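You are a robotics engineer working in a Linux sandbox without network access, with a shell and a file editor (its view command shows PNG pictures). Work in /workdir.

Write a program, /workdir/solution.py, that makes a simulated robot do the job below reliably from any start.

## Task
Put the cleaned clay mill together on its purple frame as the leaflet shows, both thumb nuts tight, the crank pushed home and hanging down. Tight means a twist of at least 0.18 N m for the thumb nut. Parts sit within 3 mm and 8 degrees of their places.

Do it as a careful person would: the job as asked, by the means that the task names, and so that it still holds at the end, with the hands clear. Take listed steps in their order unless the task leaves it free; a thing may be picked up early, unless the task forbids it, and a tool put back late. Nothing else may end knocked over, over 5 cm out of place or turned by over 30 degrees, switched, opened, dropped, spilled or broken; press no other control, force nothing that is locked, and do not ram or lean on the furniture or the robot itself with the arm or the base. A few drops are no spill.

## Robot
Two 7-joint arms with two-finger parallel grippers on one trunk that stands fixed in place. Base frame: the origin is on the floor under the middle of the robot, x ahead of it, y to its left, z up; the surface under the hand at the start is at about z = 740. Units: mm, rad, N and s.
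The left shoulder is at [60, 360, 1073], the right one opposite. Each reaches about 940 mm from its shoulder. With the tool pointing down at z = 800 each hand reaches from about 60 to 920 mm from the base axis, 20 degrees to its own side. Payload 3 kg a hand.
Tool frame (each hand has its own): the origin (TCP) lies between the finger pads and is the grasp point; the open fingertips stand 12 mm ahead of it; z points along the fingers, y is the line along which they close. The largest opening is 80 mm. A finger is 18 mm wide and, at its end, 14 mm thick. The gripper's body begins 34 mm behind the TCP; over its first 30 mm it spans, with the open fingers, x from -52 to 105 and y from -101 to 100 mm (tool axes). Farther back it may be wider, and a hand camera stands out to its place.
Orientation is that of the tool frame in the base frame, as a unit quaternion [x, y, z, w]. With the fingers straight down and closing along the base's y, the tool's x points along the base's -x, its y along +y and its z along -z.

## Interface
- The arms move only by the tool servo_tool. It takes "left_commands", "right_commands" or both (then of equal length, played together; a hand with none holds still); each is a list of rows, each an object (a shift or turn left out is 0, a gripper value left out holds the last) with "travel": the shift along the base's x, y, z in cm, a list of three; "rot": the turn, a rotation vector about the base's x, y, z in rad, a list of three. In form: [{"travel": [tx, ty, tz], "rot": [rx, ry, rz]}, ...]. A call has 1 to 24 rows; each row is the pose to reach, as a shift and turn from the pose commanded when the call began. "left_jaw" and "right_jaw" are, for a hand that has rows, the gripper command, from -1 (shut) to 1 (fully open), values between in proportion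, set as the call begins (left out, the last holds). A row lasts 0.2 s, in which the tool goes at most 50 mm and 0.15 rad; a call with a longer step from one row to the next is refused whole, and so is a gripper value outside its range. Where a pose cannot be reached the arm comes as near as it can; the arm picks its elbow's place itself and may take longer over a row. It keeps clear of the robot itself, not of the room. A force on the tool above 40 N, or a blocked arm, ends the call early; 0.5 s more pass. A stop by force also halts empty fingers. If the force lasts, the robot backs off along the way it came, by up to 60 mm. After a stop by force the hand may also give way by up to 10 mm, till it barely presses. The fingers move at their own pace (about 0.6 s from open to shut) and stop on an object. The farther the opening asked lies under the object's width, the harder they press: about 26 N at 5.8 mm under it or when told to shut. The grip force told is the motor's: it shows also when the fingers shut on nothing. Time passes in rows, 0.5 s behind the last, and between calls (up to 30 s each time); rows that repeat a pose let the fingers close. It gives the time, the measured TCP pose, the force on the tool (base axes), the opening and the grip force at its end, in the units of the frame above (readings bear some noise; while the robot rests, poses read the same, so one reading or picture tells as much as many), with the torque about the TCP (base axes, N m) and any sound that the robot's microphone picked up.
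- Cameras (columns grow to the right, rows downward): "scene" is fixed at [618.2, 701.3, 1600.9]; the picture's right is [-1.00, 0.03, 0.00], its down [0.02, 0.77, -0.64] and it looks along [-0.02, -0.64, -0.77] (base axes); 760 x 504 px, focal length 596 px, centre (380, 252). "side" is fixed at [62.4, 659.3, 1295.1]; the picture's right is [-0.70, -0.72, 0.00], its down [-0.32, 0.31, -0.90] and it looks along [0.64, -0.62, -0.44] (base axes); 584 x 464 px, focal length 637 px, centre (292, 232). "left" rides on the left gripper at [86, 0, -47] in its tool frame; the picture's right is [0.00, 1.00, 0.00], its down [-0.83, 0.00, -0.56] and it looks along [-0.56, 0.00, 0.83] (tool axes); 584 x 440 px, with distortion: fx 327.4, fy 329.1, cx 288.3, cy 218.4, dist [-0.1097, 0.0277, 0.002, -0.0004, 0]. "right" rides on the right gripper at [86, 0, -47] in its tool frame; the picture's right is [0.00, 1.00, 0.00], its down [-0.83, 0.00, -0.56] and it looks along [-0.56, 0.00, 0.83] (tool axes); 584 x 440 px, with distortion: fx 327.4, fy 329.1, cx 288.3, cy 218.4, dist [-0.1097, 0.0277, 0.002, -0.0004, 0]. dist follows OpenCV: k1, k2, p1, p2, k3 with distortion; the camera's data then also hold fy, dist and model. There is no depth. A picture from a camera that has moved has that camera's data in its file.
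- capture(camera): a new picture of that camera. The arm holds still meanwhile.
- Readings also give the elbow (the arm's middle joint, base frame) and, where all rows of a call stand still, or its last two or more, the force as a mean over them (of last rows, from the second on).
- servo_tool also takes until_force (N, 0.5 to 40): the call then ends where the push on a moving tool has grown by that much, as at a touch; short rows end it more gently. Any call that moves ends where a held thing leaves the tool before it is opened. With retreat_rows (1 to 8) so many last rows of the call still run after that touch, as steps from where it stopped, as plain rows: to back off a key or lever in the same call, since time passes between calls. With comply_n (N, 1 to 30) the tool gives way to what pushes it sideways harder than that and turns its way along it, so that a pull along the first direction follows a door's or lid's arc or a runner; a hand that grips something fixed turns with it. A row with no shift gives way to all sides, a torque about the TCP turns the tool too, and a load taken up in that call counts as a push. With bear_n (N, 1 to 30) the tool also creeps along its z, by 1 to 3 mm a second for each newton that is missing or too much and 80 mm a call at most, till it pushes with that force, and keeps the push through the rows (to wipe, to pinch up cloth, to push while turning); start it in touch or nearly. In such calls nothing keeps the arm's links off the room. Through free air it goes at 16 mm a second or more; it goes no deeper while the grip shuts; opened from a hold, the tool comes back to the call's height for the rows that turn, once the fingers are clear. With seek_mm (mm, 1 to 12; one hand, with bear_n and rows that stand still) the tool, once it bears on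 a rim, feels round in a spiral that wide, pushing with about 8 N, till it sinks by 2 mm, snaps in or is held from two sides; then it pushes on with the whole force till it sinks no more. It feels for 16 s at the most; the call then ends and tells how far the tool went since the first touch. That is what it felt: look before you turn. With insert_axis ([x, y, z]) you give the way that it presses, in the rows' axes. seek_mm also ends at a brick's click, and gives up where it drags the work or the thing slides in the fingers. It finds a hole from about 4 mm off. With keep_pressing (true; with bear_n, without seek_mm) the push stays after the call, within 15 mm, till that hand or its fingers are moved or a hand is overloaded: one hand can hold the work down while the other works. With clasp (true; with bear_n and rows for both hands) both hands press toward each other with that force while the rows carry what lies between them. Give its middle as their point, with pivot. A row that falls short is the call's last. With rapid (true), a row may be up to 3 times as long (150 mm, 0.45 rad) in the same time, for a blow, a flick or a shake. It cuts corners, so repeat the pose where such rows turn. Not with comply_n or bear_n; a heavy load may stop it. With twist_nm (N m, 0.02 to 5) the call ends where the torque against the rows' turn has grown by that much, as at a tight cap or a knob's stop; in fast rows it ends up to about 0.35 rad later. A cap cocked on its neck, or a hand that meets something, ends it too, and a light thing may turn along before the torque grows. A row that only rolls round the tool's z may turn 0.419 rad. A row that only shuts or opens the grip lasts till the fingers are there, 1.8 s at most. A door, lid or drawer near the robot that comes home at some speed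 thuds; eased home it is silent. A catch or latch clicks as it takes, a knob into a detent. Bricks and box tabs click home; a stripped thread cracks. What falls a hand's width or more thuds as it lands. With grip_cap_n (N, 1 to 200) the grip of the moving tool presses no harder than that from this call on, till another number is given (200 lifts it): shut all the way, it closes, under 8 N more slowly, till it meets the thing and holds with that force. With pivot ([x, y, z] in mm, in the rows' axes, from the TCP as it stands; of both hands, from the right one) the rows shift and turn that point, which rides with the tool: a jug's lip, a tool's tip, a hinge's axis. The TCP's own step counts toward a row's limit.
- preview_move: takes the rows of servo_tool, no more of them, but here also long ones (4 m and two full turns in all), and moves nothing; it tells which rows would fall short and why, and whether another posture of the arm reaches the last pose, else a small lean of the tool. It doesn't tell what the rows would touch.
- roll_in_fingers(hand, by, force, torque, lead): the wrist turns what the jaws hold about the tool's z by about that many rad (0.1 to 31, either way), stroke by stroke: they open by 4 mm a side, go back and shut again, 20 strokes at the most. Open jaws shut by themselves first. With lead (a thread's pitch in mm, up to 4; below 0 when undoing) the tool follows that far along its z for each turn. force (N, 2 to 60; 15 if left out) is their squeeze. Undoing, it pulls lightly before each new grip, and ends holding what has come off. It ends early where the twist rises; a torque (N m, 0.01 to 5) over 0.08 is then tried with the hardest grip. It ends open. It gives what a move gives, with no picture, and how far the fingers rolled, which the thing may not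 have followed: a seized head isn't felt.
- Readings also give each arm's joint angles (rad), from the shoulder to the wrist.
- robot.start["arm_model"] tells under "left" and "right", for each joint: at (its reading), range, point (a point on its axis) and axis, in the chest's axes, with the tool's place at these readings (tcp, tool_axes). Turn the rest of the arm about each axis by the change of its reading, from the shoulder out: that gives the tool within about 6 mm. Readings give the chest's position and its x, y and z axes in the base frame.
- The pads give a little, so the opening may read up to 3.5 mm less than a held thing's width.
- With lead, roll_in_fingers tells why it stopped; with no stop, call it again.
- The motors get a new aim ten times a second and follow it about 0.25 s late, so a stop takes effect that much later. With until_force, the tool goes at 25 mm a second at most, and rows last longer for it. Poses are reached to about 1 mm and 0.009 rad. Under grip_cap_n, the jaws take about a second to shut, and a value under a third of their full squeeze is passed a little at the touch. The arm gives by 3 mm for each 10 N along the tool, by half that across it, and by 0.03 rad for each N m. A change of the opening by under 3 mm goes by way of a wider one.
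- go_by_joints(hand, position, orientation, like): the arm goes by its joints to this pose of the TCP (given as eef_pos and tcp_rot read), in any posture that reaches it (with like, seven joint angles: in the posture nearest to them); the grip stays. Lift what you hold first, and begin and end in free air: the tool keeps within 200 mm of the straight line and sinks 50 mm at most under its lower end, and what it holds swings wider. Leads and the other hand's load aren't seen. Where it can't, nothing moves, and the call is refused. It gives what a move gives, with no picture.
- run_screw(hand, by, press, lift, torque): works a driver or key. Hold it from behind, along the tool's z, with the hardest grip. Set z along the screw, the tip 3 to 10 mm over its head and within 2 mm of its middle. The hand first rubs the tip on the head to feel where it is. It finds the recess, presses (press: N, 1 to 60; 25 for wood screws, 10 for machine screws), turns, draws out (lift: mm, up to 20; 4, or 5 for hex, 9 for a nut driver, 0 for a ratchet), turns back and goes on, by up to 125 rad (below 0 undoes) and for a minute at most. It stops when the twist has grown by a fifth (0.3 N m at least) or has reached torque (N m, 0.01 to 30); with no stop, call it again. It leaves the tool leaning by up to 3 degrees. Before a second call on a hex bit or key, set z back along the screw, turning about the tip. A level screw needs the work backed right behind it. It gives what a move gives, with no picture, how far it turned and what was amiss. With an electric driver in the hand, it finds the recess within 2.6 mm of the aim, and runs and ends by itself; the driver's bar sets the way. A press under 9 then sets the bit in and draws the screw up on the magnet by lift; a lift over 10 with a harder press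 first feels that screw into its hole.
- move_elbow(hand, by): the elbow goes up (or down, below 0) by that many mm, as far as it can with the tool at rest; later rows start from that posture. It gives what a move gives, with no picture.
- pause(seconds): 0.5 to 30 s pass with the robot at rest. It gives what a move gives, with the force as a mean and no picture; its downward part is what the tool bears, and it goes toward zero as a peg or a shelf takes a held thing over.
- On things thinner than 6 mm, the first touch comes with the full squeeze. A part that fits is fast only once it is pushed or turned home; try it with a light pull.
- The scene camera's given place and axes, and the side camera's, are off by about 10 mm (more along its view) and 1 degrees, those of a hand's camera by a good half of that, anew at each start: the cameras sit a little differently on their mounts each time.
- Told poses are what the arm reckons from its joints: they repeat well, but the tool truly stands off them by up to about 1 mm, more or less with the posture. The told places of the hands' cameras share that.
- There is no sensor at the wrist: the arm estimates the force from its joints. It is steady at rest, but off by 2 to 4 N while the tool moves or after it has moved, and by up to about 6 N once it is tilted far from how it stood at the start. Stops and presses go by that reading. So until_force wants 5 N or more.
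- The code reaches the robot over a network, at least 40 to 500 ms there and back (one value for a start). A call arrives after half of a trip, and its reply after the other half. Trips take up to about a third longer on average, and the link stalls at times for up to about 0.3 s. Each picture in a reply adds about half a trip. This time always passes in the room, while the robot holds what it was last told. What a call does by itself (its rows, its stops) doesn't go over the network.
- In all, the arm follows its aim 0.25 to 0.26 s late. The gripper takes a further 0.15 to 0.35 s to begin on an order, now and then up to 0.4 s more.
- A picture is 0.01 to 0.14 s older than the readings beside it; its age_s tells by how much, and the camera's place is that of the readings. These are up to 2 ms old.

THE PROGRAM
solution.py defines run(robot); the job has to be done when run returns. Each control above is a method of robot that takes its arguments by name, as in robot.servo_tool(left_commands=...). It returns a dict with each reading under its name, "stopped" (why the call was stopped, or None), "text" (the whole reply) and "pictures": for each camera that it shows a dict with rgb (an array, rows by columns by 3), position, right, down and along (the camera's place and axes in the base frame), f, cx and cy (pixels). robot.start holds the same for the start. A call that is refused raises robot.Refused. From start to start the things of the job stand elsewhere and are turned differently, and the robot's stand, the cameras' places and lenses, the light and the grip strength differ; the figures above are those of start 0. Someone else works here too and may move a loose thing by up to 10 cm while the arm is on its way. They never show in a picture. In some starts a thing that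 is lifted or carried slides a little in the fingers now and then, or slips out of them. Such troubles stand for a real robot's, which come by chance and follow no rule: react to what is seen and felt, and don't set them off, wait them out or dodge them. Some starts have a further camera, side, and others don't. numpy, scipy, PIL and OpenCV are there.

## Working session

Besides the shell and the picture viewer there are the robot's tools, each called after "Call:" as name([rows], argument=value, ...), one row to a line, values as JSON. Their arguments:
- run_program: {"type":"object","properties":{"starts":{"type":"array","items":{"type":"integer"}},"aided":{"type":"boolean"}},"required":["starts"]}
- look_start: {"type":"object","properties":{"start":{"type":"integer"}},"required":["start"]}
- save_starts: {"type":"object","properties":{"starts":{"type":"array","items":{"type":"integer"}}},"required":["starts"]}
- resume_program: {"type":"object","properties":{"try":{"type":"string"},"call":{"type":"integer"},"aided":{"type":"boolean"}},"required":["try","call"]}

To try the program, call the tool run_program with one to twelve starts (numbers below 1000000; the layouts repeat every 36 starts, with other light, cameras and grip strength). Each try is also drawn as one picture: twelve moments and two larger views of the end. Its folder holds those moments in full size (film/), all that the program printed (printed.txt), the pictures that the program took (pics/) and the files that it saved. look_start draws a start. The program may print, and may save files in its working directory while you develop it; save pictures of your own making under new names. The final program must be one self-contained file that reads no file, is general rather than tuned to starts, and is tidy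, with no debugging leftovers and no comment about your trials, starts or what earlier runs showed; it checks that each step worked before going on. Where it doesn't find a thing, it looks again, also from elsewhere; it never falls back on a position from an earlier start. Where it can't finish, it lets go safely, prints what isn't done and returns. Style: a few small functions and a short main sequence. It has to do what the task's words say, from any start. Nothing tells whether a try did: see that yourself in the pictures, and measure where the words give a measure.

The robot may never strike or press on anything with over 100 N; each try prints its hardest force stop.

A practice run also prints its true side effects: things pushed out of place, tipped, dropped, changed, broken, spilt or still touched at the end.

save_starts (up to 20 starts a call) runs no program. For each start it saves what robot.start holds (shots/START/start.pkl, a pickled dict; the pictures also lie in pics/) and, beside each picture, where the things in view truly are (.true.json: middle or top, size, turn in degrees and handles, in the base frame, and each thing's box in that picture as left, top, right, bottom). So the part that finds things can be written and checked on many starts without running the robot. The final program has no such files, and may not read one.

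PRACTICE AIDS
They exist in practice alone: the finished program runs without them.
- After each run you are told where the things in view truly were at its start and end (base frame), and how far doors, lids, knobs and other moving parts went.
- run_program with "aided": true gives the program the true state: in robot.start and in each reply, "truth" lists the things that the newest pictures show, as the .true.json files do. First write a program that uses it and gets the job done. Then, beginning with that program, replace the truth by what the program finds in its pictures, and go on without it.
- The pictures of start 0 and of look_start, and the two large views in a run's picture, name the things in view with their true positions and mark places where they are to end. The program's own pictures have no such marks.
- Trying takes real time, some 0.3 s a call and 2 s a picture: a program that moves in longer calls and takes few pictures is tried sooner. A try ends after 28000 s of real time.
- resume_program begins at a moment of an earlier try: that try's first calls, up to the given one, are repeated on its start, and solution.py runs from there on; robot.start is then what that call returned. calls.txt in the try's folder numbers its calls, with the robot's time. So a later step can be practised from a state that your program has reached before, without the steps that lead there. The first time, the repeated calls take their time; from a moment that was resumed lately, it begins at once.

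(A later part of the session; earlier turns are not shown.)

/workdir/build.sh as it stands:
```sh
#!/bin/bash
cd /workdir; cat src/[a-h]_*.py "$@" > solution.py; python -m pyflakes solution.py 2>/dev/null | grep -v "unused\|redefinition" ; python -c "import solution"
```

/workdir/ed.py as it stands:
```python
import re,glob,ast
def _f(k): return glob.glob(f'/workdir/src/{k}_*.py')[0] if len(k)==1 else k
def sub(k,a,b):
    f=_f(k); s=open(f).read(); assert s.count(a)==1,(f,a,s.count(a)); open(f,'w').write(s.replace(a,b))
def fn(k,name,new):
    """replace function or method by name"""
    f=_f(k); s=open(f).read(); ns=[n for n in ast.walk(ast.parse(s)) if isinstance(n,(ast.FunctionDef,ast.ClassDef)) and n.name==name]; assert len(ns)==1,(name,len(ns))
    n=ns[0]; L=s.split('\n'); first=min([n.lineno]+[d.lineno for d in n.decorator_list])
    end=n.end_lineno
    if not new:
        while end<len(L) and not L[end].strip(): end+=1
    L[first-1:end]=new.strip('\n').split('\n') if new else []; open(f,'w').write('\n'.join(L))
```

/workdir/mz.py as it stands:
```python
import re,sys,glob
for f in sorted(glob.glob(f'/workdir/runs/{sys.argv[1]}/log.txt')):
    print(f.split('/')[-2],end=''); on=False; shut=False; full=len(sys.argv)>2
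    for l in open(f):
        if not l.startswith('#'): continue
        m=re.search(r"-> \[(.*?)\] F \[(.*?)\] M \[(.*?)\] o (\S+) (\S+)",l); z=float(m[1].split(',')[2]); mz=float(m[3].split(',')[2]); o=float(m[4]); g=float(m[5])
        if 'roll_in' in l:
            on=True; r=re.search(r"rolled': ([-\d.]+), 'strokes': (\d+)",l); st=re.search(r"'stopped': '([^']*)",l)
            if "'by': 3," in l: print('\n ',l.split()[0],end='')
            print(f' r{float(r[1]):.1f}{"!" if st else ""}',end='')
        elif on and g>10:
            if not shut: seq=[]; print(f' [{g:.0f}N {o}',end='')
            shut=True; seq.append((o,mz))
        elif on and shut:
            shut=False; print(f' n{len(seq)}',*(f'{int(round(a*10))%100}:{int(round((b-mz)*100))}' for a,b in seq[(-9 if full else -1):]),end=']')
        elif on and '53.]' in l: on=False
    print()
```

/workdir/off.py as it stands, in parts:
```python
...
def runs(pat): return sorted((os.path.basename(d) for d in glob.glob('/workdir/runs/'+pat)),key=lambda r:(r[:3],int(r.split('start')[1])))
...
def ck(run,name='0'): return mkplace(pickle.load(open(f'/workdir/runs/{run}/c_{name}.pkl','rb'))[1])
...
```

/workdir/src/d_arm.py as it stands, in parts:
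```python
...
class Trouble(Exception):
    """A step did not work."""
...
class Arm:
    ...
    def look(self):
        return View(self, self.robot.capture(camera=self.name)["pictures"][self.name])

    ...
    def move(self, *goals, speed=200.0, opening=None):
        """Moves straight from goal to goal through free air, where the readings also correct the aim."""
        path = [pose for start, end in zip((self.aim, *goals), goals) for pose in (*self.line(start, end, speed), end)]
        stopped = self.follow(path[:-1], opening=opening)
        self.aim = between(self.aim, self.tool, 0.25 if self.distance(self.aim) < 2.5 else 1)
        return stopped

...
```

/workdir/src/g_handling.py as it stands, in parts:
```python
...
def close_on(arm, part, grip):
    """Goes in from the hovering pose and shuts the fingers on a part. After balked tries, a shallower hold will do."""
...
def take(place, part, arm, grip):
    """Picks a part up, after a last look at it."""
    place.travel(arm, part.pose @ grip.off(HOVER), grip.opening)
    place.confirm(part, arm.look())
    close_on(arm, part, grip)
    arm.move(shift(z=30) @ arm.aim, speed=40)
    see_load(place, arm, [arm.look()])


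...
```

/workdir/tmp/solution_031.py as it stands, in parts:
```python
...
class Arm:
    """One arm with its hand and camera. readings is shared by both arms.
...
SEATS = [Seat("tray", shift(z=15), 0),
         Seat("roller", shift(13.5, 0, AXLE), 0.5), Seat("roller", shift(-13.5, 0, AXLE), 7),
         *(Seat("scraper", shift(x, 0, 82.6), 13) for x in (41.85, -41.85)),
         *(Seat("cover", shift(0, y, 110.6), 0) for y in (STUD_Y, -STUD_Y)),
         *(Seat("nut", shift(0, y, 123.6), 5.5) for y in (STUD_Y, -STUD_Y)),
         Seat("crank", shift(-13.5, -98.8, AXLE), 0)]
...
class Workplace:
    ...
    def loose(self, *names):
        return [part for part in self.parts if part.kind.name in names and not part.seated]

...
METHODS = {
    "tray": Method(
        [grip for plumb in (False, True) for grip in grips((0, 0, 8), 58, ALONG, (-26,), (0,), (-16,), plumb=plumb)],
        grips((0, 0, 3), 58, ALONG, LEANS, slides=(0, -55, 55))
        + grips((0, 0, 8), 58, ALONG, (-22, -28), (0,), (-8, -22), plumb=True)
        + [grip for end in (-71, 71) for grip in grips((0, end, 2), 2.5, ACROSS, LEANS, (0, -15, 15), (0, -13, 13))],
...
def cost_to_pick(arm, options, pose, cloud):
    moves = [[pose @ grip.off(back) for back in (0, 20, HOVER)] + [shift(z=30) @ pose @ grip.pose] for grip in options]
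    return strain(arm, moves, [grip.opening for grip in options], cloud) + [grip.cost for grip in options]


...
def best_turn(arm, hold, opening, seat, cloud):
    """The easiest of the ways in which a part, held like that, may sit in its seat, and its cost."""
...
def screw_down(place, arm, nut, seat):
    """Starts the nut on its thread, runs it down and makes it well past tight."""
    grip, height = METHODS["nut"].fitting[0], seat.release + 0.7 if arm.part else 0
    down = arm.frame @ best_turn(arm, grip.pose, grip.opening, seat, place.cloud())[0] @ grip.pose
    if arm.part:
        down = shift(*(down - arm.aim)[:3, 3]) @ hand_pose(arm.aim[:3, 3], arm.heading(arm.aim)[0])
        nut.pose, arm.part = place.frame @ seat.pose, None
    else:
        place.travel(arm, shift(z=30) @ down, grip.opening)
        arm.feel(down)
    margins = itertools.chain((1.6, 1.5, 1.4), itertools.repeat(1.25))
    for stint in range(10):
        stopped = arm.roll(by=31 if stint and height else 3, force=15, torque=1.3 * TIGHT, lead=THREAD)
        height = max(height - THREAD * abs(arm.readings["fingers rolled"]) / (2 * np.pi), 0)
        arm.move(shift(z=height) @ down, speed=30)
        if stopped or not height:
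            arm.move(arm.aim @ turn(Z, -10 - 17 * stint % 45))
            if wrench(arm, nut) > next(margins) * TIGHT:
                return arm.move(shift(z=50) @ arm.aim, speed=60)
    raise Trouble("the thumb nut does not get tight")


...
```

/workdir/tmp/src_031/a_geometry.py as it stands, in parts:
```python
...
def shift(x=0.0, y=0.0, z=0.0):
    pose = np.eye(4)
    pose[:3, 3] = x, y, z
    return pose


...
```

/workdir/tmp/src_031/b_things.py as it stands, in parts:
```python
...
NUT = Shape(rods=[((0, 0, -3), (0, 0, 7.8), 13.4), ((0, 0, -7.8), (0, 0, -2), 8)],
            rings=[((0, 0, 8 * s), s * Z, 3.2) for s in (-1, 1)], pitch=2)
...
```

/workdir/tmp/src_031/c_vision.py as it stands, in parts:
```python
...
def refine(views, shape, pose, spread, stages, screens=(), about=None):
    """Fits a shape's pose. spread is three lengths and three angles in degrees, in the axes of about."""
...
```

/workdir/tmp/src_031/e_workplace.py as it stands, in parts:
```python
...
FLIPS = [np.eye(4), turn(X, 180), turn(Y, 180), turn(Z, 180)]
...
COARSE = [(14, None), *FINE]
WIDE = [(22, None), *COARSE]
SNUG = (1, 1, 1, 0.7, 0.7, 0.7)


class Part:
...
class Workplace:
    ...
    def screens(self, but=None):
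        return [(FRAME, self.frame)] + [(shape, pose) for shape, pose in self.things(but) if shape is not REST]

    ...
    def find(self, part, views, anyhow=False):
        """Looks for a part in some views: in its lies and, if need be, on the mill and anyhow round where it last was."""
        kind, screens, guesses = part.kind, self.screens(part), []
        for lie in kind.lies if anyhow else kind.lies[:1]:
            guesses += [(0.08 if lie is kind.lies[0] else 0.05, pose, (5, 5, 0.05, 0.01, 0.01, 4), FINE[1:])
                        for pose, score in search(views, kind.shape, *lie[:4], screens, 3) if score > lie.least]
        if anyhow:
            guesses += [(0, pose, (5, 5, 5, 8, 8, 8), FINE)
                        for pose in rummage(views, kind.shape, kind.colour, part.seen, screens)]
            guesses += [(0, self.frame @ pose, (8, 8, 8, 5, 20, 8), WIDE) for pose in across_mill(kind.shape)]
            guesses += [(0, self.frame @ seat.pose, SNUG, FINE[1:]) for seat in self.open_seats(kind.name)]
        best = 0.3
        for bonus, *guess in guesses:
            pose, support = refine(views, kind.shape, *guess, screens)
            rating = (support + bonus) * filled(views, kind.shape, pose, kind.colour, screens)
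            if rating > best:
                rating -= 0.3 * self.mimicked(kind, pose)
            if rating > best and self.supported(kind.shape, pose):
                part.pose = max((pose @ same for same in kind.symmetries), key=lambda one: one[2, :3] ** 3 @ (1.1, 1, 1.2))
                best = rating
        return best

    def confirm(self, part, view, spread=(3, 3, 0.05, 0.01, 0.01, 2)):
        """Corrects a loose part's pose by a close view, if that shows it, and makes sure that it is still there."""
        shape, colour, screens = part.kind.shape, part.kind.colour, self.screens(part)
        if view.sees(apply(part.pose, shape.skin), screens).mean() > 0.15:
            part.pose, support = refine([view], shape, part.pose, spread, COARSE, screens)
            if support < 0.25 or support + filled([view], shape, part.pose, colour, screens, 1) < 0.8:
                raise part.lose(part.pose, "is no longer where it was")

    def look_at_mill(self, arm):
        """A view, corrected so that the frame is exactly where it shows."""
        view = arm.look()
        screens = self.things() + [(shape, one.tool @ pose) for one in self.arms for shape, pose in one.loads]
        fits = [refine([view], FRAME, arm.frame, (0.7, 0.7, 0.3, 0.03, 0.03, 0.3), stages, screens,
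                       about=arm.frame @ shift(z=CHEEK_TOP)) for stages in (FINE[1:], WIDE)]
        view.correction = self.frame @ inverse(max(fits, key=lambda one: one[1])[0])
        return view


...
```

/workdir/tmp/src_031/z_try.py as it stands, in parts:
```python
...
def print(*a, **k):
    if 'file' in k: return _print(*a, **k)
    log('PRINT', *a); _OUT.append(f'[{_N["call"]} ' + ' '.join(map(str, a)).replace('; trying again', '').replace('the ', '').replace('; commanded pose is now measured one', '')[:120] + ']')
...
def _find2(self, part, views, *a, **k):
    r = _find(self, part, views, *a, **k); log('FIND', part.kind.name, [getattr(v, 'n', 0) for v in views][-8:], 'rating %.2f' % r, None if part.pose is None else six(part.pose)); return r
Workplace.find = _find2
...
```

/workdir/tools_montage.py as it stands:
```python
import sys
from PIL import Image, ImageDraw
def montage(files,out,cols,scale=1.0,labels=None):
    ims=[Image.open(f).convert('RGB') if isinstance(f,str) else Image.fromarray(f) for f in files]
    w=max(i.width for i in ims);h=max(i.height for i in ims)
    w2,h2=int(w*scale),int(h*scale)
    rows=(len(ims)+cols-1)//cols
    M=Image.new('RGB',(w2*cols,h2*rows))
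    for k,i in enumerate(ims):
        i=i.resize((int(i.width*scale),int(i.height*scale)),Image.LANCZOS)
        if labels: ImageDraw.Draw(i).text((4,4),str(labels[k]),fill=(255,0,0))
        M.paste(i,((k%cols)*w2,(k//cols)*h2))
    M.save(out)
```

```bash
cd /workdir && python - <<'E'
from ed import *
sub('e','''SNUG = (1, 1, 1, 0.7, 0.7, 0.7)
''','''SNUG = (1, 1, 1, 0.7, 0.7, 0.7)
RESTING = (3, 3, 0.05, 0.01, 0.01, 2)
''')
sub('e','def confirm(self, part, view, spread=(3, 3, 0.05, 0.01, 0.01, 2)):','def confirm(self, part, view, spread=RESTING):')
sub('e','''    def look_at_mill(self, arm):''','''    def confirm_way_up(self, nut, view):
        """Makes sure by a close view that a nut is not the other way up, which hardly shows from afar."""
        (_, support), (flipped, rival) = (refine([view], NUT, nut.pose @ flip, RESTING, COARSE, self.screens(nut))
                                          for flip in FLIPS[:2])
        if rival > max(support + 0.03, 0.4):
            nut.pose = flipped
            raise Trouble("the nut lies the other way up")

    def look_at_mill(self, arm):''')
sub('g','''    place.confirm(part, arm.look())
    close_on(arm, part, grip)
    arm.move(shift(z=30)''','''    view = arm.look()
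    place.confirm(part, view)
    if part.kind.name == "nut":
        place.confirm_way_up(part, view)
    close_on(arm, part, grip)
    arm.move(shift(z=30)''')
E
./build.sh; ./lg.sh 031_start403 300 330 200 | head -60; python mz.py '031*' | head -30
```

```text
#300 t884 r 5r [0. 0. 0.] {jaw: -1.0} -> [444.5 -138.5 754.6] o 26.9 44.9
#301 t886 r 5r [0. 0. 30.] -> [444.1 -138.8 784.4] o 26.9 45.4
 v302 NUT sup 0.74 moved [0.17 0.11 -0.47] [0.12 0.1 -0.] at [443.86 -138.85 777.45]
#303 t894 r 23r [310.3 51.3 113.3] -> [754.7 -87.2 897.6] o 0.0 34.5 {heard: thud}
PRINT the nut slipped out of the fingers; trying again
#305 t895 l 2r [0. 0. 0.] -> [400.4 469.8 1050.3] o 80.0 0.0 {stopped: 1 (right hand): the held thing left the tool}
#306 t896 l 2r [-0.4 0.2 -0.2] -> [400.4 469.8 1050.3] o 80.0 0.1
#307 t898 r 4r [0. 0. 82.2] -> [754.8 -87.2 981.0] o 0.0 34.6
===== lost307 call 307 cpu 139
#308 t900 r move_elbow {hand: right by: 100} -> [754.3 -86.4 980.3] o 0.0 35.0 {right OOR: row 1}
#309 t902 r 8r [-72.7 72.1 39.1] {jaw: 1.0} -> [682.6 -15.1 1019.1] o 79.8 0.1
#311 t906 r 10r [-27. -99.8 0.1] {jaw: 1.0} -> [655.2 -115.1 1019.7] o 79.8 0.0
#313 t909 r 11r [81.9 -74.9 -0.1] {jaw: 1.0} -> [737.1 -190.5 1018.8] o 79.8 0.0
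#315 t913 r 12r [48.7 80.6 -16.2] {jaw: 1.0} -> [785.1 -109.5 1003.2] o 79.8 0.1
FIND nut [310 312 314 316] rating 0.76 [906.68 -143.81 748. 76.08 -163.13 -0.]
#317 t942 r 11r [97.8 -52.4 -139.7] {jaw: -0.98} -> [883.4 -162.0 863.1] o 0.0 34.6
#318 t944 r 5r [-0. 0.1 -44.9] {jaw: -0.98} -> [883.4 -162.2 818.9] o 0.0 35.0
#319 t948 r 20r [28.3 5. -49.] {uf: 8.0} -> [908.4 -158.4 777.4] o 0.0 34.7 {stopped: " 19 (right hand): touch
#320 t950 r 5r [3.1 1.7 -7.9] {uf: 10.0} -> [910.4 -156.3 775.4] o 0.0 34.5 {stopped: " 5 (right hand): touch
#321 t956 r 24r [1.1 -110.4 -2.5] {uf: 16} -> [911.9 -266.6 773.8] o 0.0 35.3
#322 t958 r 5r [0. -20. 0.] {uf: 16} -> [912.2 -287.0 773.6] o 0.0 34.8
#323 t960 r 6r [-28.3 -4.9 46.9] -> [883.1 -291.8 820.7] o 0.0 35.0
===== lost323 call 323 cpu 165
#324 t962 r move_elbow {hand: right by: 100} -> [883.6 -291.6 820.5] o 0.0 35.1 {right OOR: row 1}
#325 t968 r 24r [-53. 107.4 148.9] {jaw: 1.0} -> [830.9 -184.0 969.1] o 80.0 0.1
#326 t972 r 19r [-50.2 101.7 65.3] {jaw: 1.0} -> [780.4 -82.2 1034.7] o 80.0 0.1
#328 t974 r move_elbow {hand: right by: 100} -> [780.4 -82.2 1034.6] o 80.0 0.0 {right OOR: row 1}
#329 t977 r 11r [26.3 -153.4 -15.2] {jaw: 1.0} -> [806.9 -236.4 1019.7] o 80.0 0.0
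031_start396
  #218 r3.0 r16.9 r16.9 r1.1! [35N 25.9 n17 55:47] [35N 25.5
  #263 r3.0 n8 55:14] r17.5 r17.5 r0.4! [35N 26.3 n20 70:15] r1.5! [35N 26.6 n2 70:26]
  #299 r1.6! [34N 25.9 n9 55:51] [35N 16.6 n7 66:5] [27N 0.0 n4 0:-14]
031_start399
  #255 r3.0 r19.7 r15.4! [21N 25.9 n14 62:31] r4.9! [21N 27.0 n8 75:21]
  #291 r3.0 [21N 26.5 n9 59:35] [21N 27.0
  #322 r3.0 n7 70:-14] r16.8 r16.8 r1.8! [21N 26.2 n15 62:37] [21N 17.0 n7 70:-3] [17N 0.0 n3 0:-17]
031_start403
  #255 r3.0 r19.7 r15.1! [29N 27.3 n26 57:34] [45N 26.9 n3 0:20] [35N 0.0 n2 0:-8] [35N 0.0 n8 0:23] [35N 0.0 n1 0:54] [34N 0.0 n7 0:14] [32N 0.0 n1 0:38] [32N 0.0 n2 0:14] [32N 0.0 n1 0:3] [35N 0.0 n6 0:6] [45N 26.1 n5 56:0] [45N 26.0 n8 60:10] [45N 26.0
  #423 r3.0 n6 60:-10] r20.9 r20.9 [27N 27.0 n36 73:-8]
  #471 r3.0 [28N 25.4 n36 54:3]
  #512 r3.0 [29N 27.0 n36 70:-6]
  #553 r3.0 [26N 25.9 n36 54:-1]
  #595 r3.0 [29N 26.3 n36 63:-3]
  #636 r3.0 [27N 26.8 n36 67:-2]
  #677 r3.0 [27N 26.7 n36 67:-2]
  #718 r3.0 [27N 26.5 n36 65:3]
  #764 r3.0 [26N 27.0 n36 70:-7]
  #804 r3.0 [26N 25.6 n36 54:1]
  #844 r3.0 [29N 27.0 n36 70:4]
  #884 r3.0 [30N 25.7 n36 56:-4]
  #924 r3.0 [28N 26.7 n36 67:12]
  #964 r3.0 [26N 26.7 n36 67:-4]
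  #1004 r3.0 [25N 26.3 n36 63:4]
  #1044 r3.0 [29N 27.0 n36 70:-3]
  #1084 r3.0 [26N 25.4 n36 54:-4]
  #1124 r3.0 [30N 27.0 n36 70:-8]
  #1168 r3.0 [27N 25.4 n36 54:2]
  #1209 r3.0 [27N 27.2 n36 72:-3]
```

```bash
cd /workdir && python - <<'E'
from ed import *
sub('h','for stint in range(10):','for stint in range(8):')
E
./build.sh; cat > tmp/feas.py <<'E'
from off import *
import importlib.util,time
sp=importlib.util.spec_from_file_location('old','/workdir/tmp/solution_031.py'); old=importlib.util.module_from_spec(sp); sp.loader.exec_module(old)
new_room=Arm.room
R=[r for p in ('02*','03*') for r in runs(p) if os.path.exists(f'runs/{r}/c_9.pkl')]
by={}
for r in R: by[int(r.split('start')[1])%36]=r
def cheapest(place,parts,seat):
    m=METHODS[seat.name]; best=99
    for part,arm in itertools.product(parts,place.arms):
        costs,cloud=cost_to_pick(arm,m.fitting,part.pose,place.cloud()),place.cloud(part)
        for i in costs.argsort()[:6]:
            if costs[i]<best: best=min(best,costs[i]+best_turn(arm,m.fitting[i].hold,m.fitting[i].width+4,seat,cloud)[1])
    return best
for lay,run in sorted(by.items()):
    if lay%2!=int(os.environ['H']): continue
    out=[]
    for k,seat in enumerate(SEATS):
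        place=ck(run,str(k)); place.clutter=ck(run).clutter
        parts=[p for p in place.loose(seat.name) if p.pose is not None]
        res=[]
        for room in (old.Arm.room,new_room):
            Arm.room=room; res.append(cheapest(place,parts,seat))
        if abs(res[0]-res[1])>1: out.append(f'{k}{seat.name} {res[0]:.0f}>{res[1]:.0f}')
    print(lay,run,' '.join(out),flush=True)
E
(H=0 timeout 550 python - < tmp/feas.py > tmp/f0.txt 2>&1 &  H=1 timeout 550 python - < tmp/feas.py > tmp/f1.txt 2>&1; wait); cat tmp/f0.txt tmp/f1.txt
```

```text
0 031_start396 
2 029_start326 
4 029_start328 0tray 3>5
6 029_start330 
8 029_start332 
10 029_start334 
12 030_start372 0tray 99>4
14 029_start338 
16 031_start412 
18 031_start414 
20 030_start344 
22 031_start418 
24 031_start420 
26 029_start350 
28 027_start280 
30 029_start354 
32 027_start284 
34 021_start142 
1 029_start325 
3 031_start399 
5 030_start365 
7 028_start259 
9 031_start405 
11 020_start119 
13 031_start409 
15 031_start411 
17 030_start377 
19 027_start271 
21 031_start417 
23 029_start311 
27 030_start387 
29 022_start137 
31 025_start211 
33 025_start213 
35 025_start215 
```

```bash
cd /workdir && python - <<'E'
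from ed import *
sub('e','''                best = rating
        return best
''','''                best = rating
''')
sub('src/z_try.py',"""'rating %.2f' % r, """,'')
E
./build.sh src/y_debug.py src/z_try.py; rm -rf tmp/src_032; cp -r src tmp/src_032; df -h /workdir | tail -1; du -sh runs
```

```text
/dev/vda        252G   17G   65G  21% /
16G	runs
```

Call:
run_program(starts=[421,422,423,424,425,426,427,428,429,430,431,439])

```text
start 421: the program ran to its end; ended at 972 s after 345 calls; force stops 0; side effects: none; picture: runs/032_start421/film.png
truly, at the start (base frame, mm): steel roller middle [727.0, 271.0, 763.0], turned 176.0 degrees; scraper plate middle [624.0, 278.0, 771.0], turned -94.0 degrees; bearing cover middle [576.0, -76.0, 745.0], turned 140.0 degrees; steel roller middle [784.0, 267.0, 763.0], turned -4.0 degrees; scraper plate middle [669.0, 275.0, 771.0], turned -94.0 degrees; bearing cover middle [717.0, -196.0, 745.0], turned 71.0 degrees; catch tray middle [927.0, -182.0, 749.0], turned -61.0 degrees; crank handle middle [639.0, -298.0, 749.0], turned -73.0 degrees; thumb nut middle [595.0, 69.0, 748.0], turned 152.0 degrees; thumb nut middle [511.0, 83.0, 748.0], turned 77.0 degrees; drying rest middle [704.0, 272.0, 750.0], turned -94.0 degrees; black daisy bead middle [625.0, -417.0, 759.0], turned 127.0 degrees; pink round bead middle [685.0, -394.0, 756.0], turned -159.0 degrees
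truly, at the end (base frame, mm): steel roller middle [718.0, 0.0, 831.0], turned 0.0 degrees; scraper plate middle [663.0, 1.0, 823.0], turned -90.0 degrees; bearing cover middle [705.0, 88.0, 851.0], turned -90.0 degrees; steel roller middle [692.0, 0.0, 831.0], turned 180.0 degrees; scraper plate middle [747.0, 1.0, 823.0], turned -90.0 degrees; bearing cover middle [706.0, -87.0, 851.0], turned -90.0 degrees; catch tray middle [705.0, 0.0, 755.0], turned -90.0 degrees; crank handle middle [690.0, -112.0, 800.0], turned -90.0 degrees; thumb nut middle [705.0, 88.0, 864.0], turned 139.0 degrees; thumb nut middle [705.0, -88.0, 864.0], turned -176.0 degrees; silver end cap middle [625.0, -463.0, 756.0], turned 90.0 degrees; black daisy bead middle [625.0, -417.0, 759.0], turned 127.0 degrees; bead board middle [655.0, -440.0, 748.0], turned -90.0 degrees; purple round bead middle [685.0, -486.0, 757.0], turned 90.0 degrees; yellow drum bead middle [685.0, -440.0, 757.0], turned 164.0 degrees; pink round bead middle [685.0, -394.0, 756.0], turned -159.0 degrees
aside40 tra rol rol scr scr cov cov nut nut aside313 cra cpu 92 rss 283

start 422: the program ran to its end; ended at 1025 s after 324 calls; force stops 0; side effects: none; picture: runs/032_start422/film.png
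truly, at the start (base frame, mm): steel roller middle [712.0, 241.0, 763.0], turned -173.0 degrees; scraper plate middle [610.0, 228.0, 771.0], turned -83.0 degrees; bearing cover middle [685.0, -185.0, 745.0], turned -137.0 degrees; steel roller middle [769.0, 248.0, 763.0], turned 7.0 degrees; scraper plate middle [655.0, 234.0, 771.0], turned -83.0 degrees; bearing cover middle [557.0, -56.0, 745.0], turned 128.0 degrees; catch tray middle [855.0, -266.0, 749.0], turned 25.0 degrees; crank handle middle [513.0, -173.0, 749.0], turned -66.0 degrees; thumb nut middle [452.0, 118.0, 748.0], turned -140.0 degrees; thumb nut middle [552.0, 70.0, 748.0], turned 18.0 degrees; drying rest middle [690.0, 239.0, 750.0], turned -83.0 degrees; leaflet middle [926.0, 146.0, 873.0], turned -91.0 degrees; pen blank middle [795.0, -405.0, 822.0], turned -90.0 degrees; pink round bead middle [685.0, -394.0, 756.0], turned -159.0 degrees; black daisy bead middle [625.0, -417.0, 759.0], turned 127.0 degrees
truly, at the end (base frame, mm): steel roller middle [719.0, 0.0, 831.0], turned -180.0 degrees; scraper plate middle [663.0, 1.0, 823.0], turned -90.0 degrees; bearing cover middle [706.0, -87.0, 851.0], turned 90.0 degrees; steel roller middle [692.0, 0.0, 831.0], turned 180.0 degrees; scraper plate middle [747.0, 0.0, 823.0], turned -90.0 degrees; bearing cover middle [705.0, 88.0, 851.0], turned -90.0 degrees; catch tray middle [705.0, 0.0, 755.0], turned 90.0 degrees; crank handle middle [691.0, -112.0, 800.0], turned -90.0 degrees; thumb nut middle [705.0, -88.0, 864.0], turned 91.0 degrees; thumb nut middle [705.0, 88.0, 864.0], turned 128.0 degrees; silver end cap middle [625.0, -463.0, 756.0], turned 90.0 degrees; black daisy bead middle [625.0, -417.0, 759.0], turned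 127.0 degrees; bead board middle [655.0, -440.0, 748.0], turned -90.0 degrees; purple round bead middle [685.0, -486.0, 757.0], turned 90.0 degrees; yellow drum bead middle [685.0, -440.0, 757.0], turned 164.0 degrees; pink round bead middle [685.0, -394.0, 756.0], turned -159.0 degrees
tra rol rol scr scr cov cov nut nut cra cpu 92 rss 285

start 423: the program ran to its end; ended at 1244 s after 350 calls; force stops 0; side effects: none; picture: runs/032_start423/film.png
truly, at the start (base frame, mm): steel roller middle [612.0, 264.0, 763.0], turned -165.0 degrees; scraper plate middle [513.0, 238.0, 771.0], turned -75.0 degrees; bearing cover middle [863.0, -149.0, 745.0], turned 132.0 degrees; steel roller middle [667.0, 279.0, 763.0], turned 15.0 degrees; scraper plate middle [556.0, 249.0, 771.0], turned -75.0 degrees; bearing cover middle [668.0, -297.0, 745.0], turned 4.0 degrees; catch tray middle [814.0, -269.0, 749.0], turned 151.0 degrees; crank handle middle [540.0, -141.0, 749.0], turned -70.0 degrees; thumb nut middle [602.0, -245.0, 748.0], turned -16.0 degrees; thumb nut middle [755.0, 122.0, 748.0], turned 58.0 degrees; drying rest middle [590.0, 258.0, 750.0], turned -75.0 degrees; black daisy bead middle [625.0, -417.0, 759.0], turned 127.0 degrees; leaflet middle [944.0, 140.0, 873.0], turned -89.0 degrees; silver end cap middle [625.0, -463.0, 756.0], turned 90.0 degrees; pink round bead middle [685.0, -394.0, 756.0], turned -159.0 degrees; bead board middle [655.0, -440.0, 748.0], turned -90.0 degrees
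truly, at the end (base frame, mm): steel roller middle [692.0, -1.0, 831.0], turned 180.0 degrees; scraper plate middle [663.0, 1.0, 823.0], turned -90.0 degrees; bearing cover middle [705.0, -88.0, 851.0], turned 90.0 degrees; steel roller middle [718.0, 0.0, 831.0], turned 0.0 degrees; scraper plate middle [747.0, 0.0, 823.0], turned -90.0 degrees; bearing cover middle [705.0, 88.0, 851.0], turned 90.0 degrees; catch tray middle [705.0, 0.0, 755.0], turned -90.0 degrees; crank handle middle [690.0, -112.0, 800.0], turned -90.0 degrees; thumb nut middle [705.0, 88.0, 864.0], turned 158.0 degrees; thumb nut middle [705.0, -88.0, 864.0], turned 165.0 degrees; silver end cap middle [625.0, -463.0, 756.0], turned 90.0 degrees; black daisy bead middle [625.0, -417.0, 759.0], turned 127.0 degrees; bead board middle [655.0, -440.0, 748.0], turned -90.0 degrees; purple round bead middle [685.0, -486.0, 757.0], turned 90.0 degrees; yellow drum bead middle [685.0, -440.0, 757.0], turned 164.0 degrees; pink round bead middle [685.0, -394.0, 756.0], turned -159.0 degrees
tra rol rol scr scr cov cov nut aside241 nut cra cpu 103 rss 281

start 424: the program ran to its end; ended at 1049 s after 330 calls; force stops 0; side effects: none; picture: runs/032_start424/film.png
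truly, at the start (base frame, mm): steel roller middle [655.0, 250.0, 763.0], turned 160.0 degrees; scraper plate middle [558.0, 285.0, 771.0], turned -110.0 degrees; bearing cover middle [455.0, -166.0, 745.0], turned 158.0 degrees; steel roller middle [709.0, 231.0, 763.0], turned -20.0 degrees; scraper plate middle [601.0, 270.0, 771.0], turned -110.0 degrees; bearing cover middle [556.0, -327.0, 745.0], turned -70.0 degrees; catch tray middle [892.0, -212.0, 749.0], turned -164.0 degrees; crank handle middle [584.0, -150.0, 749.0], turned -70.0 degrees; thumb nut middle [865.0, -70.0, 748.0], turned -149.0 degrees; thumb nut middle [584.0, -10.0, 748.0], turned 145.0 degrees; drying rest middle [634.0, 258.0, 750.0], turned -110.0 degrees; black daisy bead middle [625.0, -417.0, 759.0], turned 127.0 degrees; pink round bead middle [685.0, -394.0, 756.0], turned -159.0 degrees; silver end cap middle [625.0, -463.0, 756.0], turned 90.0 degrees; leaflet middle [917.0, 198.0, 873.0], turned -87.0 degrees; bead board middle [655.0, -440.0, 748.0], turned -90.0 degrees
truly, at the end (base frame, mm): steel roller middle [692.0, 0.0, 831.0], turned 180.0 degrees; scraper plate middle [663.0, -1.0, 823.0], turned -90.0 degrees; bearing cover middle [705.0, 88.0, 851.0], turned 90.0 degrees; steel roller middle [719.0, 0.0, 831.0], turned 180.0 degrees; scraper plate middle [747.0, 1.0, 823.0], turned -90.0 degrees; bearing cover middle [706.0, -88.0, 851.0], turned 90.0 degrees; catch tray middle [705.0, 0.0, 755.0], turned -90.0 degrees; crank handle middle [690.0, -112.0, 800.0], turned -91.0 degrees; thumb nut middle [705.0, -88.0, 864.0], turned -155.0 degrees; thumb nut middle [705.0, 88.0, 864.0], turned 136.0 degrees; silver end cap middle [625.0, -463.0, 756.0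], turned 90.0 degrees; black daisy bead middle [625.0, -417.0, 759.0], turned 127.0 degrees; bead board middle [655.0, -440.0, 748.0], turned -90.0 degrees; purple round bead middle [685.0, -486.0, 757.0], turned 90.0 degrees; yellow drum bead middle [685.0, -440.0, 757.0], turned 164.0 degrees; pink round bead middle [685.0, -394.0, 756.0], turned -159.0 degrees
aside40 tra rol rol scr scr cov cov nut nut cra cpu 100 rss 283

start 425: the program ran to its end; ended at 1191 s after 385 calls; force stops 0; side effects: none; picture: runs/032_start425/film.png
truly, at the start (base frame, mm): steel roller middle [617.0, 167.0, 763.0], turned -145.0 degrees; scraper plate middle [533.0, 108.0, 771.0], turned -55.0 degrees; bearing cover middle [601.0, -52.0, 745.0], turned -162.0 degrees; steel roller middle [664.0, 200.0, 763.0], turned 35.0 degrees; scraper plate middle [570.0, 134.0, 771.0], turned -55.0 degrees; bearing cover middle [739.0, -248.0, 745.0], turned -133.0 degrees; catch tray middle [904.0, -290.0, 749.0], turned -117.0 degrees; crank handle middle [593.0, -219.0, 749.0], turned -105.0 degrees; thumb nut middle [498.0, -48.0, 748.0], turned 13.0 degrees; thumb nut middle [486.0, -265.0, 748.0], turned 177.0 degrees; drying rest middle [599.0, 154.0, 750.0], turned -55.0 degrees; black daisy bead middle [625.0, -467.0, 759.0], turned 127.0 degrees; pink round bead middle [685.0, -444.0, 756.0], turned -159.0 degrees; pen blank middle [795.0, -455.0, 822.0], turned -90.0 degrees; yellow drum bead middle [685.0, -490.0, 757.0], turned 164.0 degrees; silver end cap middle [625.0, -513.0, 756.0], turned 90.0 degrees
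truly, at the end (base frame, mm): steel roller middle [692.0, -50.0, 831.0], turned 180.0 degrees; scraper plate middle [663.0, -51.0, 823.0], turned -90.0 degrees; bearing cover middle [705.0, -138.0, 851.0], turned -90.0 degrees; steel roller middle [718.0, -49.0, 831.0], turned 0.0 degrees; scraper plate middle [747.0, -51.0, 823.0], turned -90.0 degrees; bearing cover middle [705.0, 38.0, 851.0], turned 90.0 degrees; catch tray middle [706.0, -50.0, 755.0], turned 90.0 degrees; crank handle middle [691.0, -162.0, 800.0], turned -90.0 degrees; thumb nut middle [705.0, 38.0, 864.0], turned 9.0 degrees; thumb nut middle [705.0, -138.0, 864.0], turned 107.0 degrees; black daisy bead middle [625.0, -467.0, 759.0], turned 127.0 degrees; silver end cap middle [625.0, -513.0, 756.0], turned 90.0 degrees; bead board middle [655.0, -490.0, 748.0], turned -90.0 degrees; yellow drum bead middle [685.0, -490.0, 757.0], turned 164.0 degrees; pink round bead middle [685.0, -444.0, 756.0], turned -159.0 degrees; purple round bead middle [685.0, -536.0, 757.0], turned 90.0 degrees
aside39 aside50 tra rol rol scr scr [174 cover is no longer where it was] cov cov nut nut cra cpu 112 rss 303

start 426: the program ran to its end; ended at 1199 s after 389 calls; force stops 0; side effects: none; picture: runs/032_start426/film.png
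truly, at the start (base frame, mm): steel roller middle [688.0, 273.0, 763.0], turned 158.0 degrees; scraper plate middle [593.0, 312.0, 771.0], turned -112.0 degrees; bearing cover middle [595.0, 53.0, 745.0], turned -178.0 degrees; steel roller middle [741.0, 252.0, 763.0], turned -22.0 degrees; scraper plate middle [634.0, 295.0, 771.0], turned -112.0 degrees; bearing cover middle [748.0, -279.0, 745.0], turned -93.0 degrees; catch tray middle [838.0, -148.0, 749.0], turned 141.0 degrees; crank handle middle [641.0, -177.0, 749.0], turned -121.0 degrees; thumb nut middle [533.0, 90.0, 748.0], turned -2.0 degrees; thumb nut middle [485.0, 59.0, 748.0], turned -105.0 degrees; black daisy bead middle [625.0, -367.0, 759.0], turned 127.0 degrees; pink round bead middle [685.0, -344.0, 756.0], turned -159.0 degrees; silver end cap middle [625.0, -413.0, 756.0], turned 90.0 degrees; yellow drum bead middle [685.0, -390.0, 757.0], turned 164.0 degrees; bead board middle [655.0, -390.0, 748.0], turned -90.0 degrees; pen blank middle [795.0, -355.0, 822.0], turned -90.0 degrees
truly, at the end (base frame, mm): steel roller middle [691.0, 51.0, 831.0], turned 0.0 degrees; scraper plate middle [663.0, 50.0, 823.0], turned -90.0 degrees; bearing cover middle [706.0, -38.0, 851.0], turned 90.0 degrees; steel roller middle [718.0, 50.0, 831.0], turned 0.0 degrees; scraper plate middle [747.0, 50.0, 823.0], turned -90.0 degrees; bearing cover middle [705.0, 139.0, 851.0], turned -90.0 degrees; catch tray middle [705.0, 51.0, 755.0], turned -90.0 degrees; crank handle middle [690.0, -62.0, 800.0], turned -90.0 degrees; thumb nut middle [705.0, 138.0, 864.0], turned -25.0 degrees; thumb nut middle [705.0, -38.0, 864.0], turned 100.0 degrees; silver end cap middle [625.0, -413.0,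 756.0], turned 90.0 degrees; black daisy bead middle [625.0, -367.0, 759.0], turned 127.0 degrees; bead board middle [655.0, -390.0, 748.0], turned -90.0 degrees; purple round bead middle [685.0, -436.0, 757.0], turned 90.0 degrees; yellow drum bead middle [685.0, -390.0, 757.0], turned 164.0 degrees; pink round bead middle [685.0, -344.0, 756.0], turned -159.0 degrees
[39 cover was not between fingers] aside58 tra rol rol scr scr cov aside218 cov nut nut cra cpu 124 rss 305

start 427: the program ran to its end; ended at 1694 s after 471 calls; force stops 0; side effects: none; picture: runs/032_start427/film.png
truly, at the start (base frame, mm): steel roller middle [717.0, 247.0, 763.0], turned -173.0 degrees; scraper plate middle [614.0, 234.0, 771.0], turned -83.0 degrees; bearing cover middle [800.0, -26.0, 745.0], turned 179.0 degrees; steel roller middle [773.0, 254.0, 763.0], turned 7.0 degrees; scraper plate middle [659.0, 239.0, 771.0], turned -83.0 degrees; bearing cover middle [540.0, -137.0, 745.0], turned -101.0 degrees; catch tray middle [892.0, -186.0, 749.0], turned -160.0 degrees; crank handle middle [579.0, -259.0, 749.0], turned -106.0 degrees; thumb nut middle [457.0, 110.0, 748.0], turned -58.0 degrees; thumb nut middle [725.0, -325.0, 748.0], turned 21.0 degrees; black daisy bead middle [625.0, -417.0, 759.0], turned 127.0 degrees; pink round bead middle [685.0, -394.0, 756.0], turned -159.0 degrees; drying rest middle [694.0, 244.0, 750.0], turned -83.0 degrees; silver end cap middle [625.0, -463.0, 756.0], turned 90.0 degrees; yellow drum bead middle [685.0, -440.0, 757.0], turned 164.0 degrees; bead board middle [655.0, -440.0, 748.0], turned -90.0 degrees
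truly, at the end (base frame, mm): steel roller middle [718.0, 0.0, 831.0], turned 0.0 degrees; scraper plate middle [663.0, -1.0, 823.0], turned -90.0 degrees; bearing cover middle [705.0, -87.0, 851.0], turned -90.0 degrees; steel roller middle [692.0, -1.0, 831.0], turned 180.0 degrees; scraper plate middle [747.0, 0.0, 823.0], turned -90.0 degrees; bearing cover middle [706.0, 88.0, 851.0], turned 90.0 degrees; catch tray middle [705.0, 0.0, 755.0], turned -90.0 degrees; crank handle middle [691.0, -112.0, 800.0], turned -91.0 degrees; thumb nut middle [705.0, 88.0, 864.0], turned -59.0 degrees; thumb nut middle [705.0, -88.0, 864.0], turned -108.0 degrees; silver end cap middle [625.0, -463.0, 756.0], turned 90.0 degrees; black daisy bead middle [625.0, -417.0, 759.0], turned 127.0 degrees; bead board middle [655.0, -440.0, 748.0], turned -90.0 degrees; purple round bead middle [685.0, -486.0, 757.0], turned 90.0 degrees; yellow drum bead middle [685.0, -440.0, 757.0], turned 164.0 degrees; pink round bead middle [685.0, -394.0, 756.0], turned -159.0 degrees
[36 cover is no longer where it was] tra drag68 drag83 drag97 drag110 drag122 rol rol scr scr cov drag256 drag271 aside296 cov nut nut cra cpu 384 rss 315

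start 428: the program ran to its end; ended at 2424 s after 833 calls; force stops 1, the hardest at 40 N; side effects: pen bead tipped; pen bead was pushed out of place; picture: runs/032_start428/film.png
truly, at the start (base frame, mm): steel roller middle [643.0, 300.0, 763.0], turned 161.0 degrees; scraper plate middle [545.0, 334.0, 771.0], turned -109.0 degrees; bearing cover middle [629.0, -59.0, 745.0], turned -154.0 degrees; steel roller middle [696.0, 281.0, 763.0], turned -19.0 degrees; scraper plate middle [588.0, 319.0, 771.0], turned -109.0 degrees; bearing cover middle [677.0, -223.0, 745.0], turned -112.0 degrees; catch tray middle [883.0, -215.0, 749.0], turned -54.0 degrees; crank handle middle [497.0, -113.0, 749.0], turned -110.0 degrees; thumb nut middle [476.0, 78.0, 748.0], turned -95.0 degrees; thumb nut middle [641.0, 42.0, 748.0], turned 114.0 degrees; black daisy bead middle [625.0, -367.0, 759.0], turned 127.0 degrees; pink round bead middle [685.0, -344.0, 756.0], turned -159.0 degrees; drying rest middle [621.0, 308.0, 750.0], turned -109.0 degrees; silver end cap middle [625.0, -413.0, 756.0], turned 90.0 degrees; yellow drum bead middle [685.0, -390.0, 757.0], turned 164.0 degrees; bead board middle [655.0, -390.0, 748.0], turned -90.0 degrees
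truly, at the end (base frame, mm): steel roller middle [603.0, 305.0, 763.0], turned 163.0 degrees; scraper plate middle [747.0, 50.0, 823.0], turned -90.0 degrees; bearing cover middle [490.0, 0.0, 745.0], turned 150.0 degrees; steel roller middle [691.0, 50.0, 831.0], turned 0.0 degrees; scraper plate middle [548.0, 322.0, 771.0], turned -107.0 degrees; bearing cover middle [677.0, -223.0, 745.0], turned -112.0 degrees; catch tray middle [705.0, 51.0, 755.0], turned 90.0 degrees; crank handle middle [497.0, -113.0, 749.0], turned -110.0 degrees; thumb nut middle [477.0, 77.0, 748.0], turned -95.0 degrees; thumb nut middle [640.0, 16.0, 748.0], turned 97.0 degrees; silver end cap middle [625.0, -412.0, 756.0], turned 90.0 degrees; black daisy bead middle [618.0, -367.0, 760.0], turned 113.0 degrees; drying rest middle [581.0, 312.0, 750.0], turned -107.0 degrees; bead board middle [655.0, -389.0, 748.0], turned -90.0 degrees; purple round bead middle [685.0, -435.0, 757.0], turned 90.0 degrees; yellow drum bead middle [685.0, -389.0, 757.0], turned 164.0 degrees
aside39 aside51 aside64 [76 left arm was stopped on its way: stopped in row 7 (left hand): held thing left tool] [96 left arm was stopped on its way: stopped in row 11 (left hand): held thing left tool] aside113 tra drag137 [174 roller is nowhere to be seen] rol drag216 [242 roller is no longer where it was] [255 roller is no longer where it was] [280 roller is nowhere to be seen] [306 roller is nowhere to be seen] [324 roller is no longer where it was] drag341 [361 roller lies where no hand can get at it] [389 roller is no longer where it was] rol [455 scraper is no longer where it was] [477 scraper is nowhere to be seen] [503 scraper is no longer where it was] [527 scraper is nowhere to be seen] drag539 drag554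 [573 scraper was not between fingers] [603 scraper was not between fingers] drag613 drag637 scr [695 scraper lies where no hand can get at it] [712 scraper was not between fingers] [723 scraper is no longer where it was] [757 scraper was not between fingers] [775 scraper was not between fingers] [784 left arm was stopped on its way: out of reach] [792 left arm was stopped on its way: out of reach] [797 left arm was stopped on its way: out of reach] [802 left arm was stopped on its way: out of reach] [807 left arm was stopped on its way: out of reach] [817 scraper was not between fingers] [830 scraper was not between fingers] [832 giving up: too many mishaps in one step. Not in place: cover, cover, crank, scraper, nut, nut] cpu 1160 rss 311

start 429: the program ran to its end; ended at 1193 s after 442 calls; force stops 0; side effects: none; picture: runs/032_start429/film.png
truly, at the start (base frame, mm): steel roller middle [653.0, 223.0, 763.0], turned -156.0 degrees; scraper plate middle [558.0, 181.0, 771.0], turned -66.0 degrees; bearing cover middle [721.0, -169.0, 745.0], turned -27.0 degrees; steel roller middle [705.0, 246.0, 763.0], turned 24.0 degrees; scraper plate middle [600.0, 199.0, 771.0], turned -66.0 degrees; bearing cover middle [827.0, -194.0, 745.0], turned 142.0 degrees; catch tray middle [517.0, -15.0, 749.0], turned -14.0 degrees; crank handle middle [590.0, -215.0, 749.0], turned -127.0 degrees; thumb nut middle [795.0, 124.0, 748.0], turned -48.0 degrees; thumb nut middle [803.0, -52.0, 748.0], turned -67.0 degrees; drying rest middle [632.0, 214.0, 750.0], turned -66.0 degrees; pen blank middle [795.0, -405.0, 822.0], turned -90.0 degrees; pink round bead middle [685.0, -394.0, 756.0], turned -159.0 degrees; black daisy bead middle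 [625.0, -417.0, 759.0], turned 127.0 degrees; yellow drum bead middle [685.0, -440.0, 757.0], turned 164.0 degrees
truly, at the end (base frame, mm): steel roller middle [692.0, -1.0, 831.0], turned 180.0 degrees; scraper plate middle [663.0, 1.0, 823.0], turned 90.0 degrees; bearing cover middle [705.0, 88.0, 851.0], turned -90.0 degrees; steel roller middle [718.0, 1.0, 831.0], turned 0.0 degrees; scraper plate middle [747.0, -1.0, 823.0], turned -90.0 degrees; bearing cover middle [705.0, -88.0, 851.0], turned 90.0 degrees; catch tray middle [705.0, 0.0, 755.0], turned -90.0 degrees; crank handle middle [690.0, -112.0, 800.0], turned -91.0 degrees; thumb nut middle [705.0, -88.0, 864.0], turned -87.0 degrees; thumb nut middle [705.0, 88.0, 864.0], turned -15.0 degrees; silver end cap middle [625.0, -463.0, 756.0], turned 90.0 degrees; black daisy bead middle [625.0, -417.0, 759.0], turned 127.0 degrees; bead board middle [655.0, -440.0, 748.0], turned -90.0 degrees; purple round bead middle [685.0, -486.0, 757.0], turned 90.0 degrees; yellow drum bead middle [685.0, -440.0, 757.0], turned 164.0 degrees; pink round bead middle [685.0, -394.0, 756.0], turned -159.0 degrees
aside40 tra rol rol scr [145 right arm was stopped on its way: stopped in row 10 (right hand): held thing left tool] aside170 pass197 scr [248 cover slipped out of fingers] cov cov nut nut cra cpu 127 rss 309

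start 430: the program ran to its end; ended at 1141 s after 389 calls; force stops 0; side effects: none; picture: runs/032_start430/film.png
truly, at the start (base frame, mm): steel roller middle [634.0, 161.0, 763.0], turned -146.0 degrees; scraper plate middle [549.0, 104.0, 771.0], turned -56.0 degrees; bearing cover middle [665.0, -228.0, 745.0], turned 108.0 degrees; steel roller middle [681.0, 193.0, 763.0], turned 34.0 degrees; scraper plate middle [586.0, 129.0, 771.0], turned -56.0 degrees; bearing cover middle [378.0, -193.0, 745.0], turned -43.0 degrees; catch tray middle [930.0, -241.0, 749.0], turned -29.0 degrees; crank handle middle [644.0, -340.0, 749.0], turned -75.0 degrees; thumb nut middle [547.0, -171.0, 748.0], turned -30.0 degrees; thumb nut middle [797.0, -199.0, 748.0], turned 58.0 degrees; drying rest middle [615.0, 149.0, 750.0], turned -56.0 degrees; black daisy bead middle [625.0, -467.0, 759.0], turned 127.0 degrees; pink round bead middle [685.0, -444.0, 756.0], turned -159.0 degrees; leaflet middle [913.0, 96.0, 873.0], turned -88.0 degrees; silver end cap middle [625.0, -513.0, 756.0], turned 90.0 degrees; bead board middle [655.0, -490.0, 748.0], turned -90.0 degrees
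truly, at the end (base frame, mm): steel roller middle [691.0, -49.0, 831.0], turned -180.0 degrees; scraper plate middle [747.0, -49.0, 823.0], turned -90.0 degrees; bearing cover middle [705.0, 38.0, 851.0], turned 90.0 degrees; steel roller middle [718.0, -50.0, 831.0], turned 0.0 degrees; scraper plate middle [663.0, -50.0, 823.0], turned -90.0 degrees; bearing cover middle [705.0, -138.0, 851.0], turned 90.0 degrees; catch tray middle [705.0, -50.0, 755.0], turned -90.0 degrees; crank handle middle [691.0, -162.0, 800.0], turned -90.0 degrees; thumb nut middle [705.0, 38.0, 864.0], turned 158.0 degrees; thumb nut middle [705.0, -138.0, 864.0], turned -77.0 degrees; black daisy bead middle [625.0, -467.0, 759.0], turned 127.0 degrees; silver end cap middle [625.0, -513.0, 756.0], turned 90.0 degrees; bead board middle [655.0, -490.0, 748.0], turned -90.0 degrees; yellow drum bead middle [685.0, -490.0, 757.0], turned 164.0 degrees; pink round bead middle [685.0, -444.0, 756.0], turned -159.0 degrees; purple round bead middle [685.0, -536.0, 757.0], turned 90.0 degrees
aside39 tra rol rol scr [144 left arm was stopped on its way: stopped in row 8 (left hand): held thing left tool] scr cov cov nut nut aside358 cra cpu 103 rss 308

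start 431: the program ran to its end; ended at 990 s after 354 calls; force stops 0; side effects: none; picture: runs/032_start431/film.png
truly, at the start (base frame, mm): steel roller middle [718.0, 223.0, 763.0], turned 161.0 degrees; scraper plate middle [620.0, 257.0, 771.0], turned -109.0 degrees; bearing cover middle [580.0, -118.0, 745.0], turned -97.0 degrees; steel roller middle [772.0, 205.0, 763.0], turned -19.0 degrees; scraper plate middle [663.0, 242.0, 771.0], turned -109.0 degrees; bearing cover middle [544.0, 5.0, 745.0], turned 127.0 degrees; catch tray middle [860.0, -185.0, 749.0], turned -23.0 degrees; crank handle middle [585.0, -203.0, 749.0], turned -112.0 degrees; thumb nut middle [781.0, -25.0, 748.0], turned 161.0 degrees; thumb nut middle [689.0, -308.0, 748.0], turned 16.0 degrees; drying rest middle [696.0, 231.0, 750.0], turned -109.0 degrees; pink round bead middle [685.0, -394.0, 756.0], turned -159.0 degrees; black daisy bead middle [625.0, -417.0, 759.0], turned 127.0 degrees
truly, at the end (base frame, mm): steel roller middle [692.0, 0.0, 831.0], turned -180.0 degrees; scraper plate middle [663.0, 0.0, 823.0], turned -90.0 degrees; bearing cover middle [705.0, -87.0, 851.0], turned -90.0 degrees; steel roller middle [718.0, 0.0, 831.0], turned 0.0 degrees; scraper plate middle [747.0, -1.0, 823.0], turned -90.0 degrees; bearing cover middle [705.0, 88.0, 851.0], turned -90.0 degrees; catch tray middle [705.0, 0.0, 755.0], turned 90.0 degrees; crank handle middle [690.0, -112.0, 800.0], turned -91.0 degrees; thumb nut middle [705.0, 88.0, 864.0], turned -26.0 degrees; thumb nut middle [705.0, -88.0, 864.0], turned -56.0 degrees; silver end cap middle [625.0, -463.0, 756.0], turned 90.0 degrees; black daisy bead middle [625.0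, -417.0, 759.0], turned 127.0 degrees; bead board middle [655.0, -440.0, 748.0], turned -90.0 degrees; purple round bead middle [685.0, -486.0, 757.0], turned 90.0 degrees; yellow drum bead middle [685.0, -440.0, 757.0], turned 164.0 degrees; pink round bead middle [685.0, -394.0, 756.0], turned -159.0 degrees
aside40 aside52 tra rol rol scr scr cov cov nut nut cra cpu 111 rss 286

start 439: the program ran to its end; ended at 1110 s after 366 calls; force stops 0; side effects: none; picture: runs/032_start439/film.png
truly, at the start (base frame, mm): steel roller middle [755.0, 225.0, 763.0], turned 165.0 degrees; scraper plate middle [656.0, 253.0, 771.0], turned -105.0 degrees; bearing cover middle [856.0, -37.0, 745.0], turned -168.0 degrees; steel roller middle [810.0, 210.0, 763.0], turned -15.0 degrees; scraper plate middle [699.0, 241.0, 771.0], turned -105.0 degrees; bearing cover middle [831.0, -274.0, 745.0], turned -58.0 degrees; catch tray middle [818.0, -184.0, 749.0], turned 2.0 degrees; crank handle middle [597.0, -118.0, 749.0], turned -68.0 degrees; thumb nut middle [545.0, 238.0, 748.0], turned -32.0 degrees; thumb nut middle [444.0, -139.0, 748.0], turned -158.0 degrees; drying rest middle [734.0, 231.0, 750.0], turned -105.0 degrees
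truly, at the end (base frame, mm): steel roller middle [768.0, 0.0, 831.0], turned 0.0 degrees; scraper plate middle [713.0, 0.0, 823.0], turned -90.0 degrees; bearing cover middle [756.0, 88.0, 851.0], turned -90.0 degrees; steel roller middle [742.0, 0.0, 831.0], turned 180.0 degrees; scraper plate middle [797.0, 0.0, 823.0], turned 90.0 degrees; bearing cover middle [755.0, -88.0, 851.0], turned -90.0 degrees; catch tray middle [755.0, 0.0, 755.0], turned -90.0 degrees; crank handle middle [740.0, -112.0, 800.0], turned -91.0 degrees; thumb nut middle [755.0, 88.0, 864.0], turned 29.0 degrees; thumb nut middle [755.0, -88.0, 864.0], turned 14.0 degrees; silver end cap middle [675.0, -463.0, 756.0], turned 90.0 degrees; black daisy bead middle [675.0, -417.0, 759.0], turned 127.0 degrees; bead board middle [705.0, -440.0, 748.0], turned -90.0 degrees; purple round bead middle [735.0, -486.0, 757.0], turned 90.0 degrees; yellow drum bead middle [735.0, -440.0, 757.0], turned 164.0 degrees
aside39 tra drag62 drag73 [88 right arm was stopped on its way: out of reach] aside102 rol rol scr scr cov cov nut nut cra cpu 129 rss 309
```

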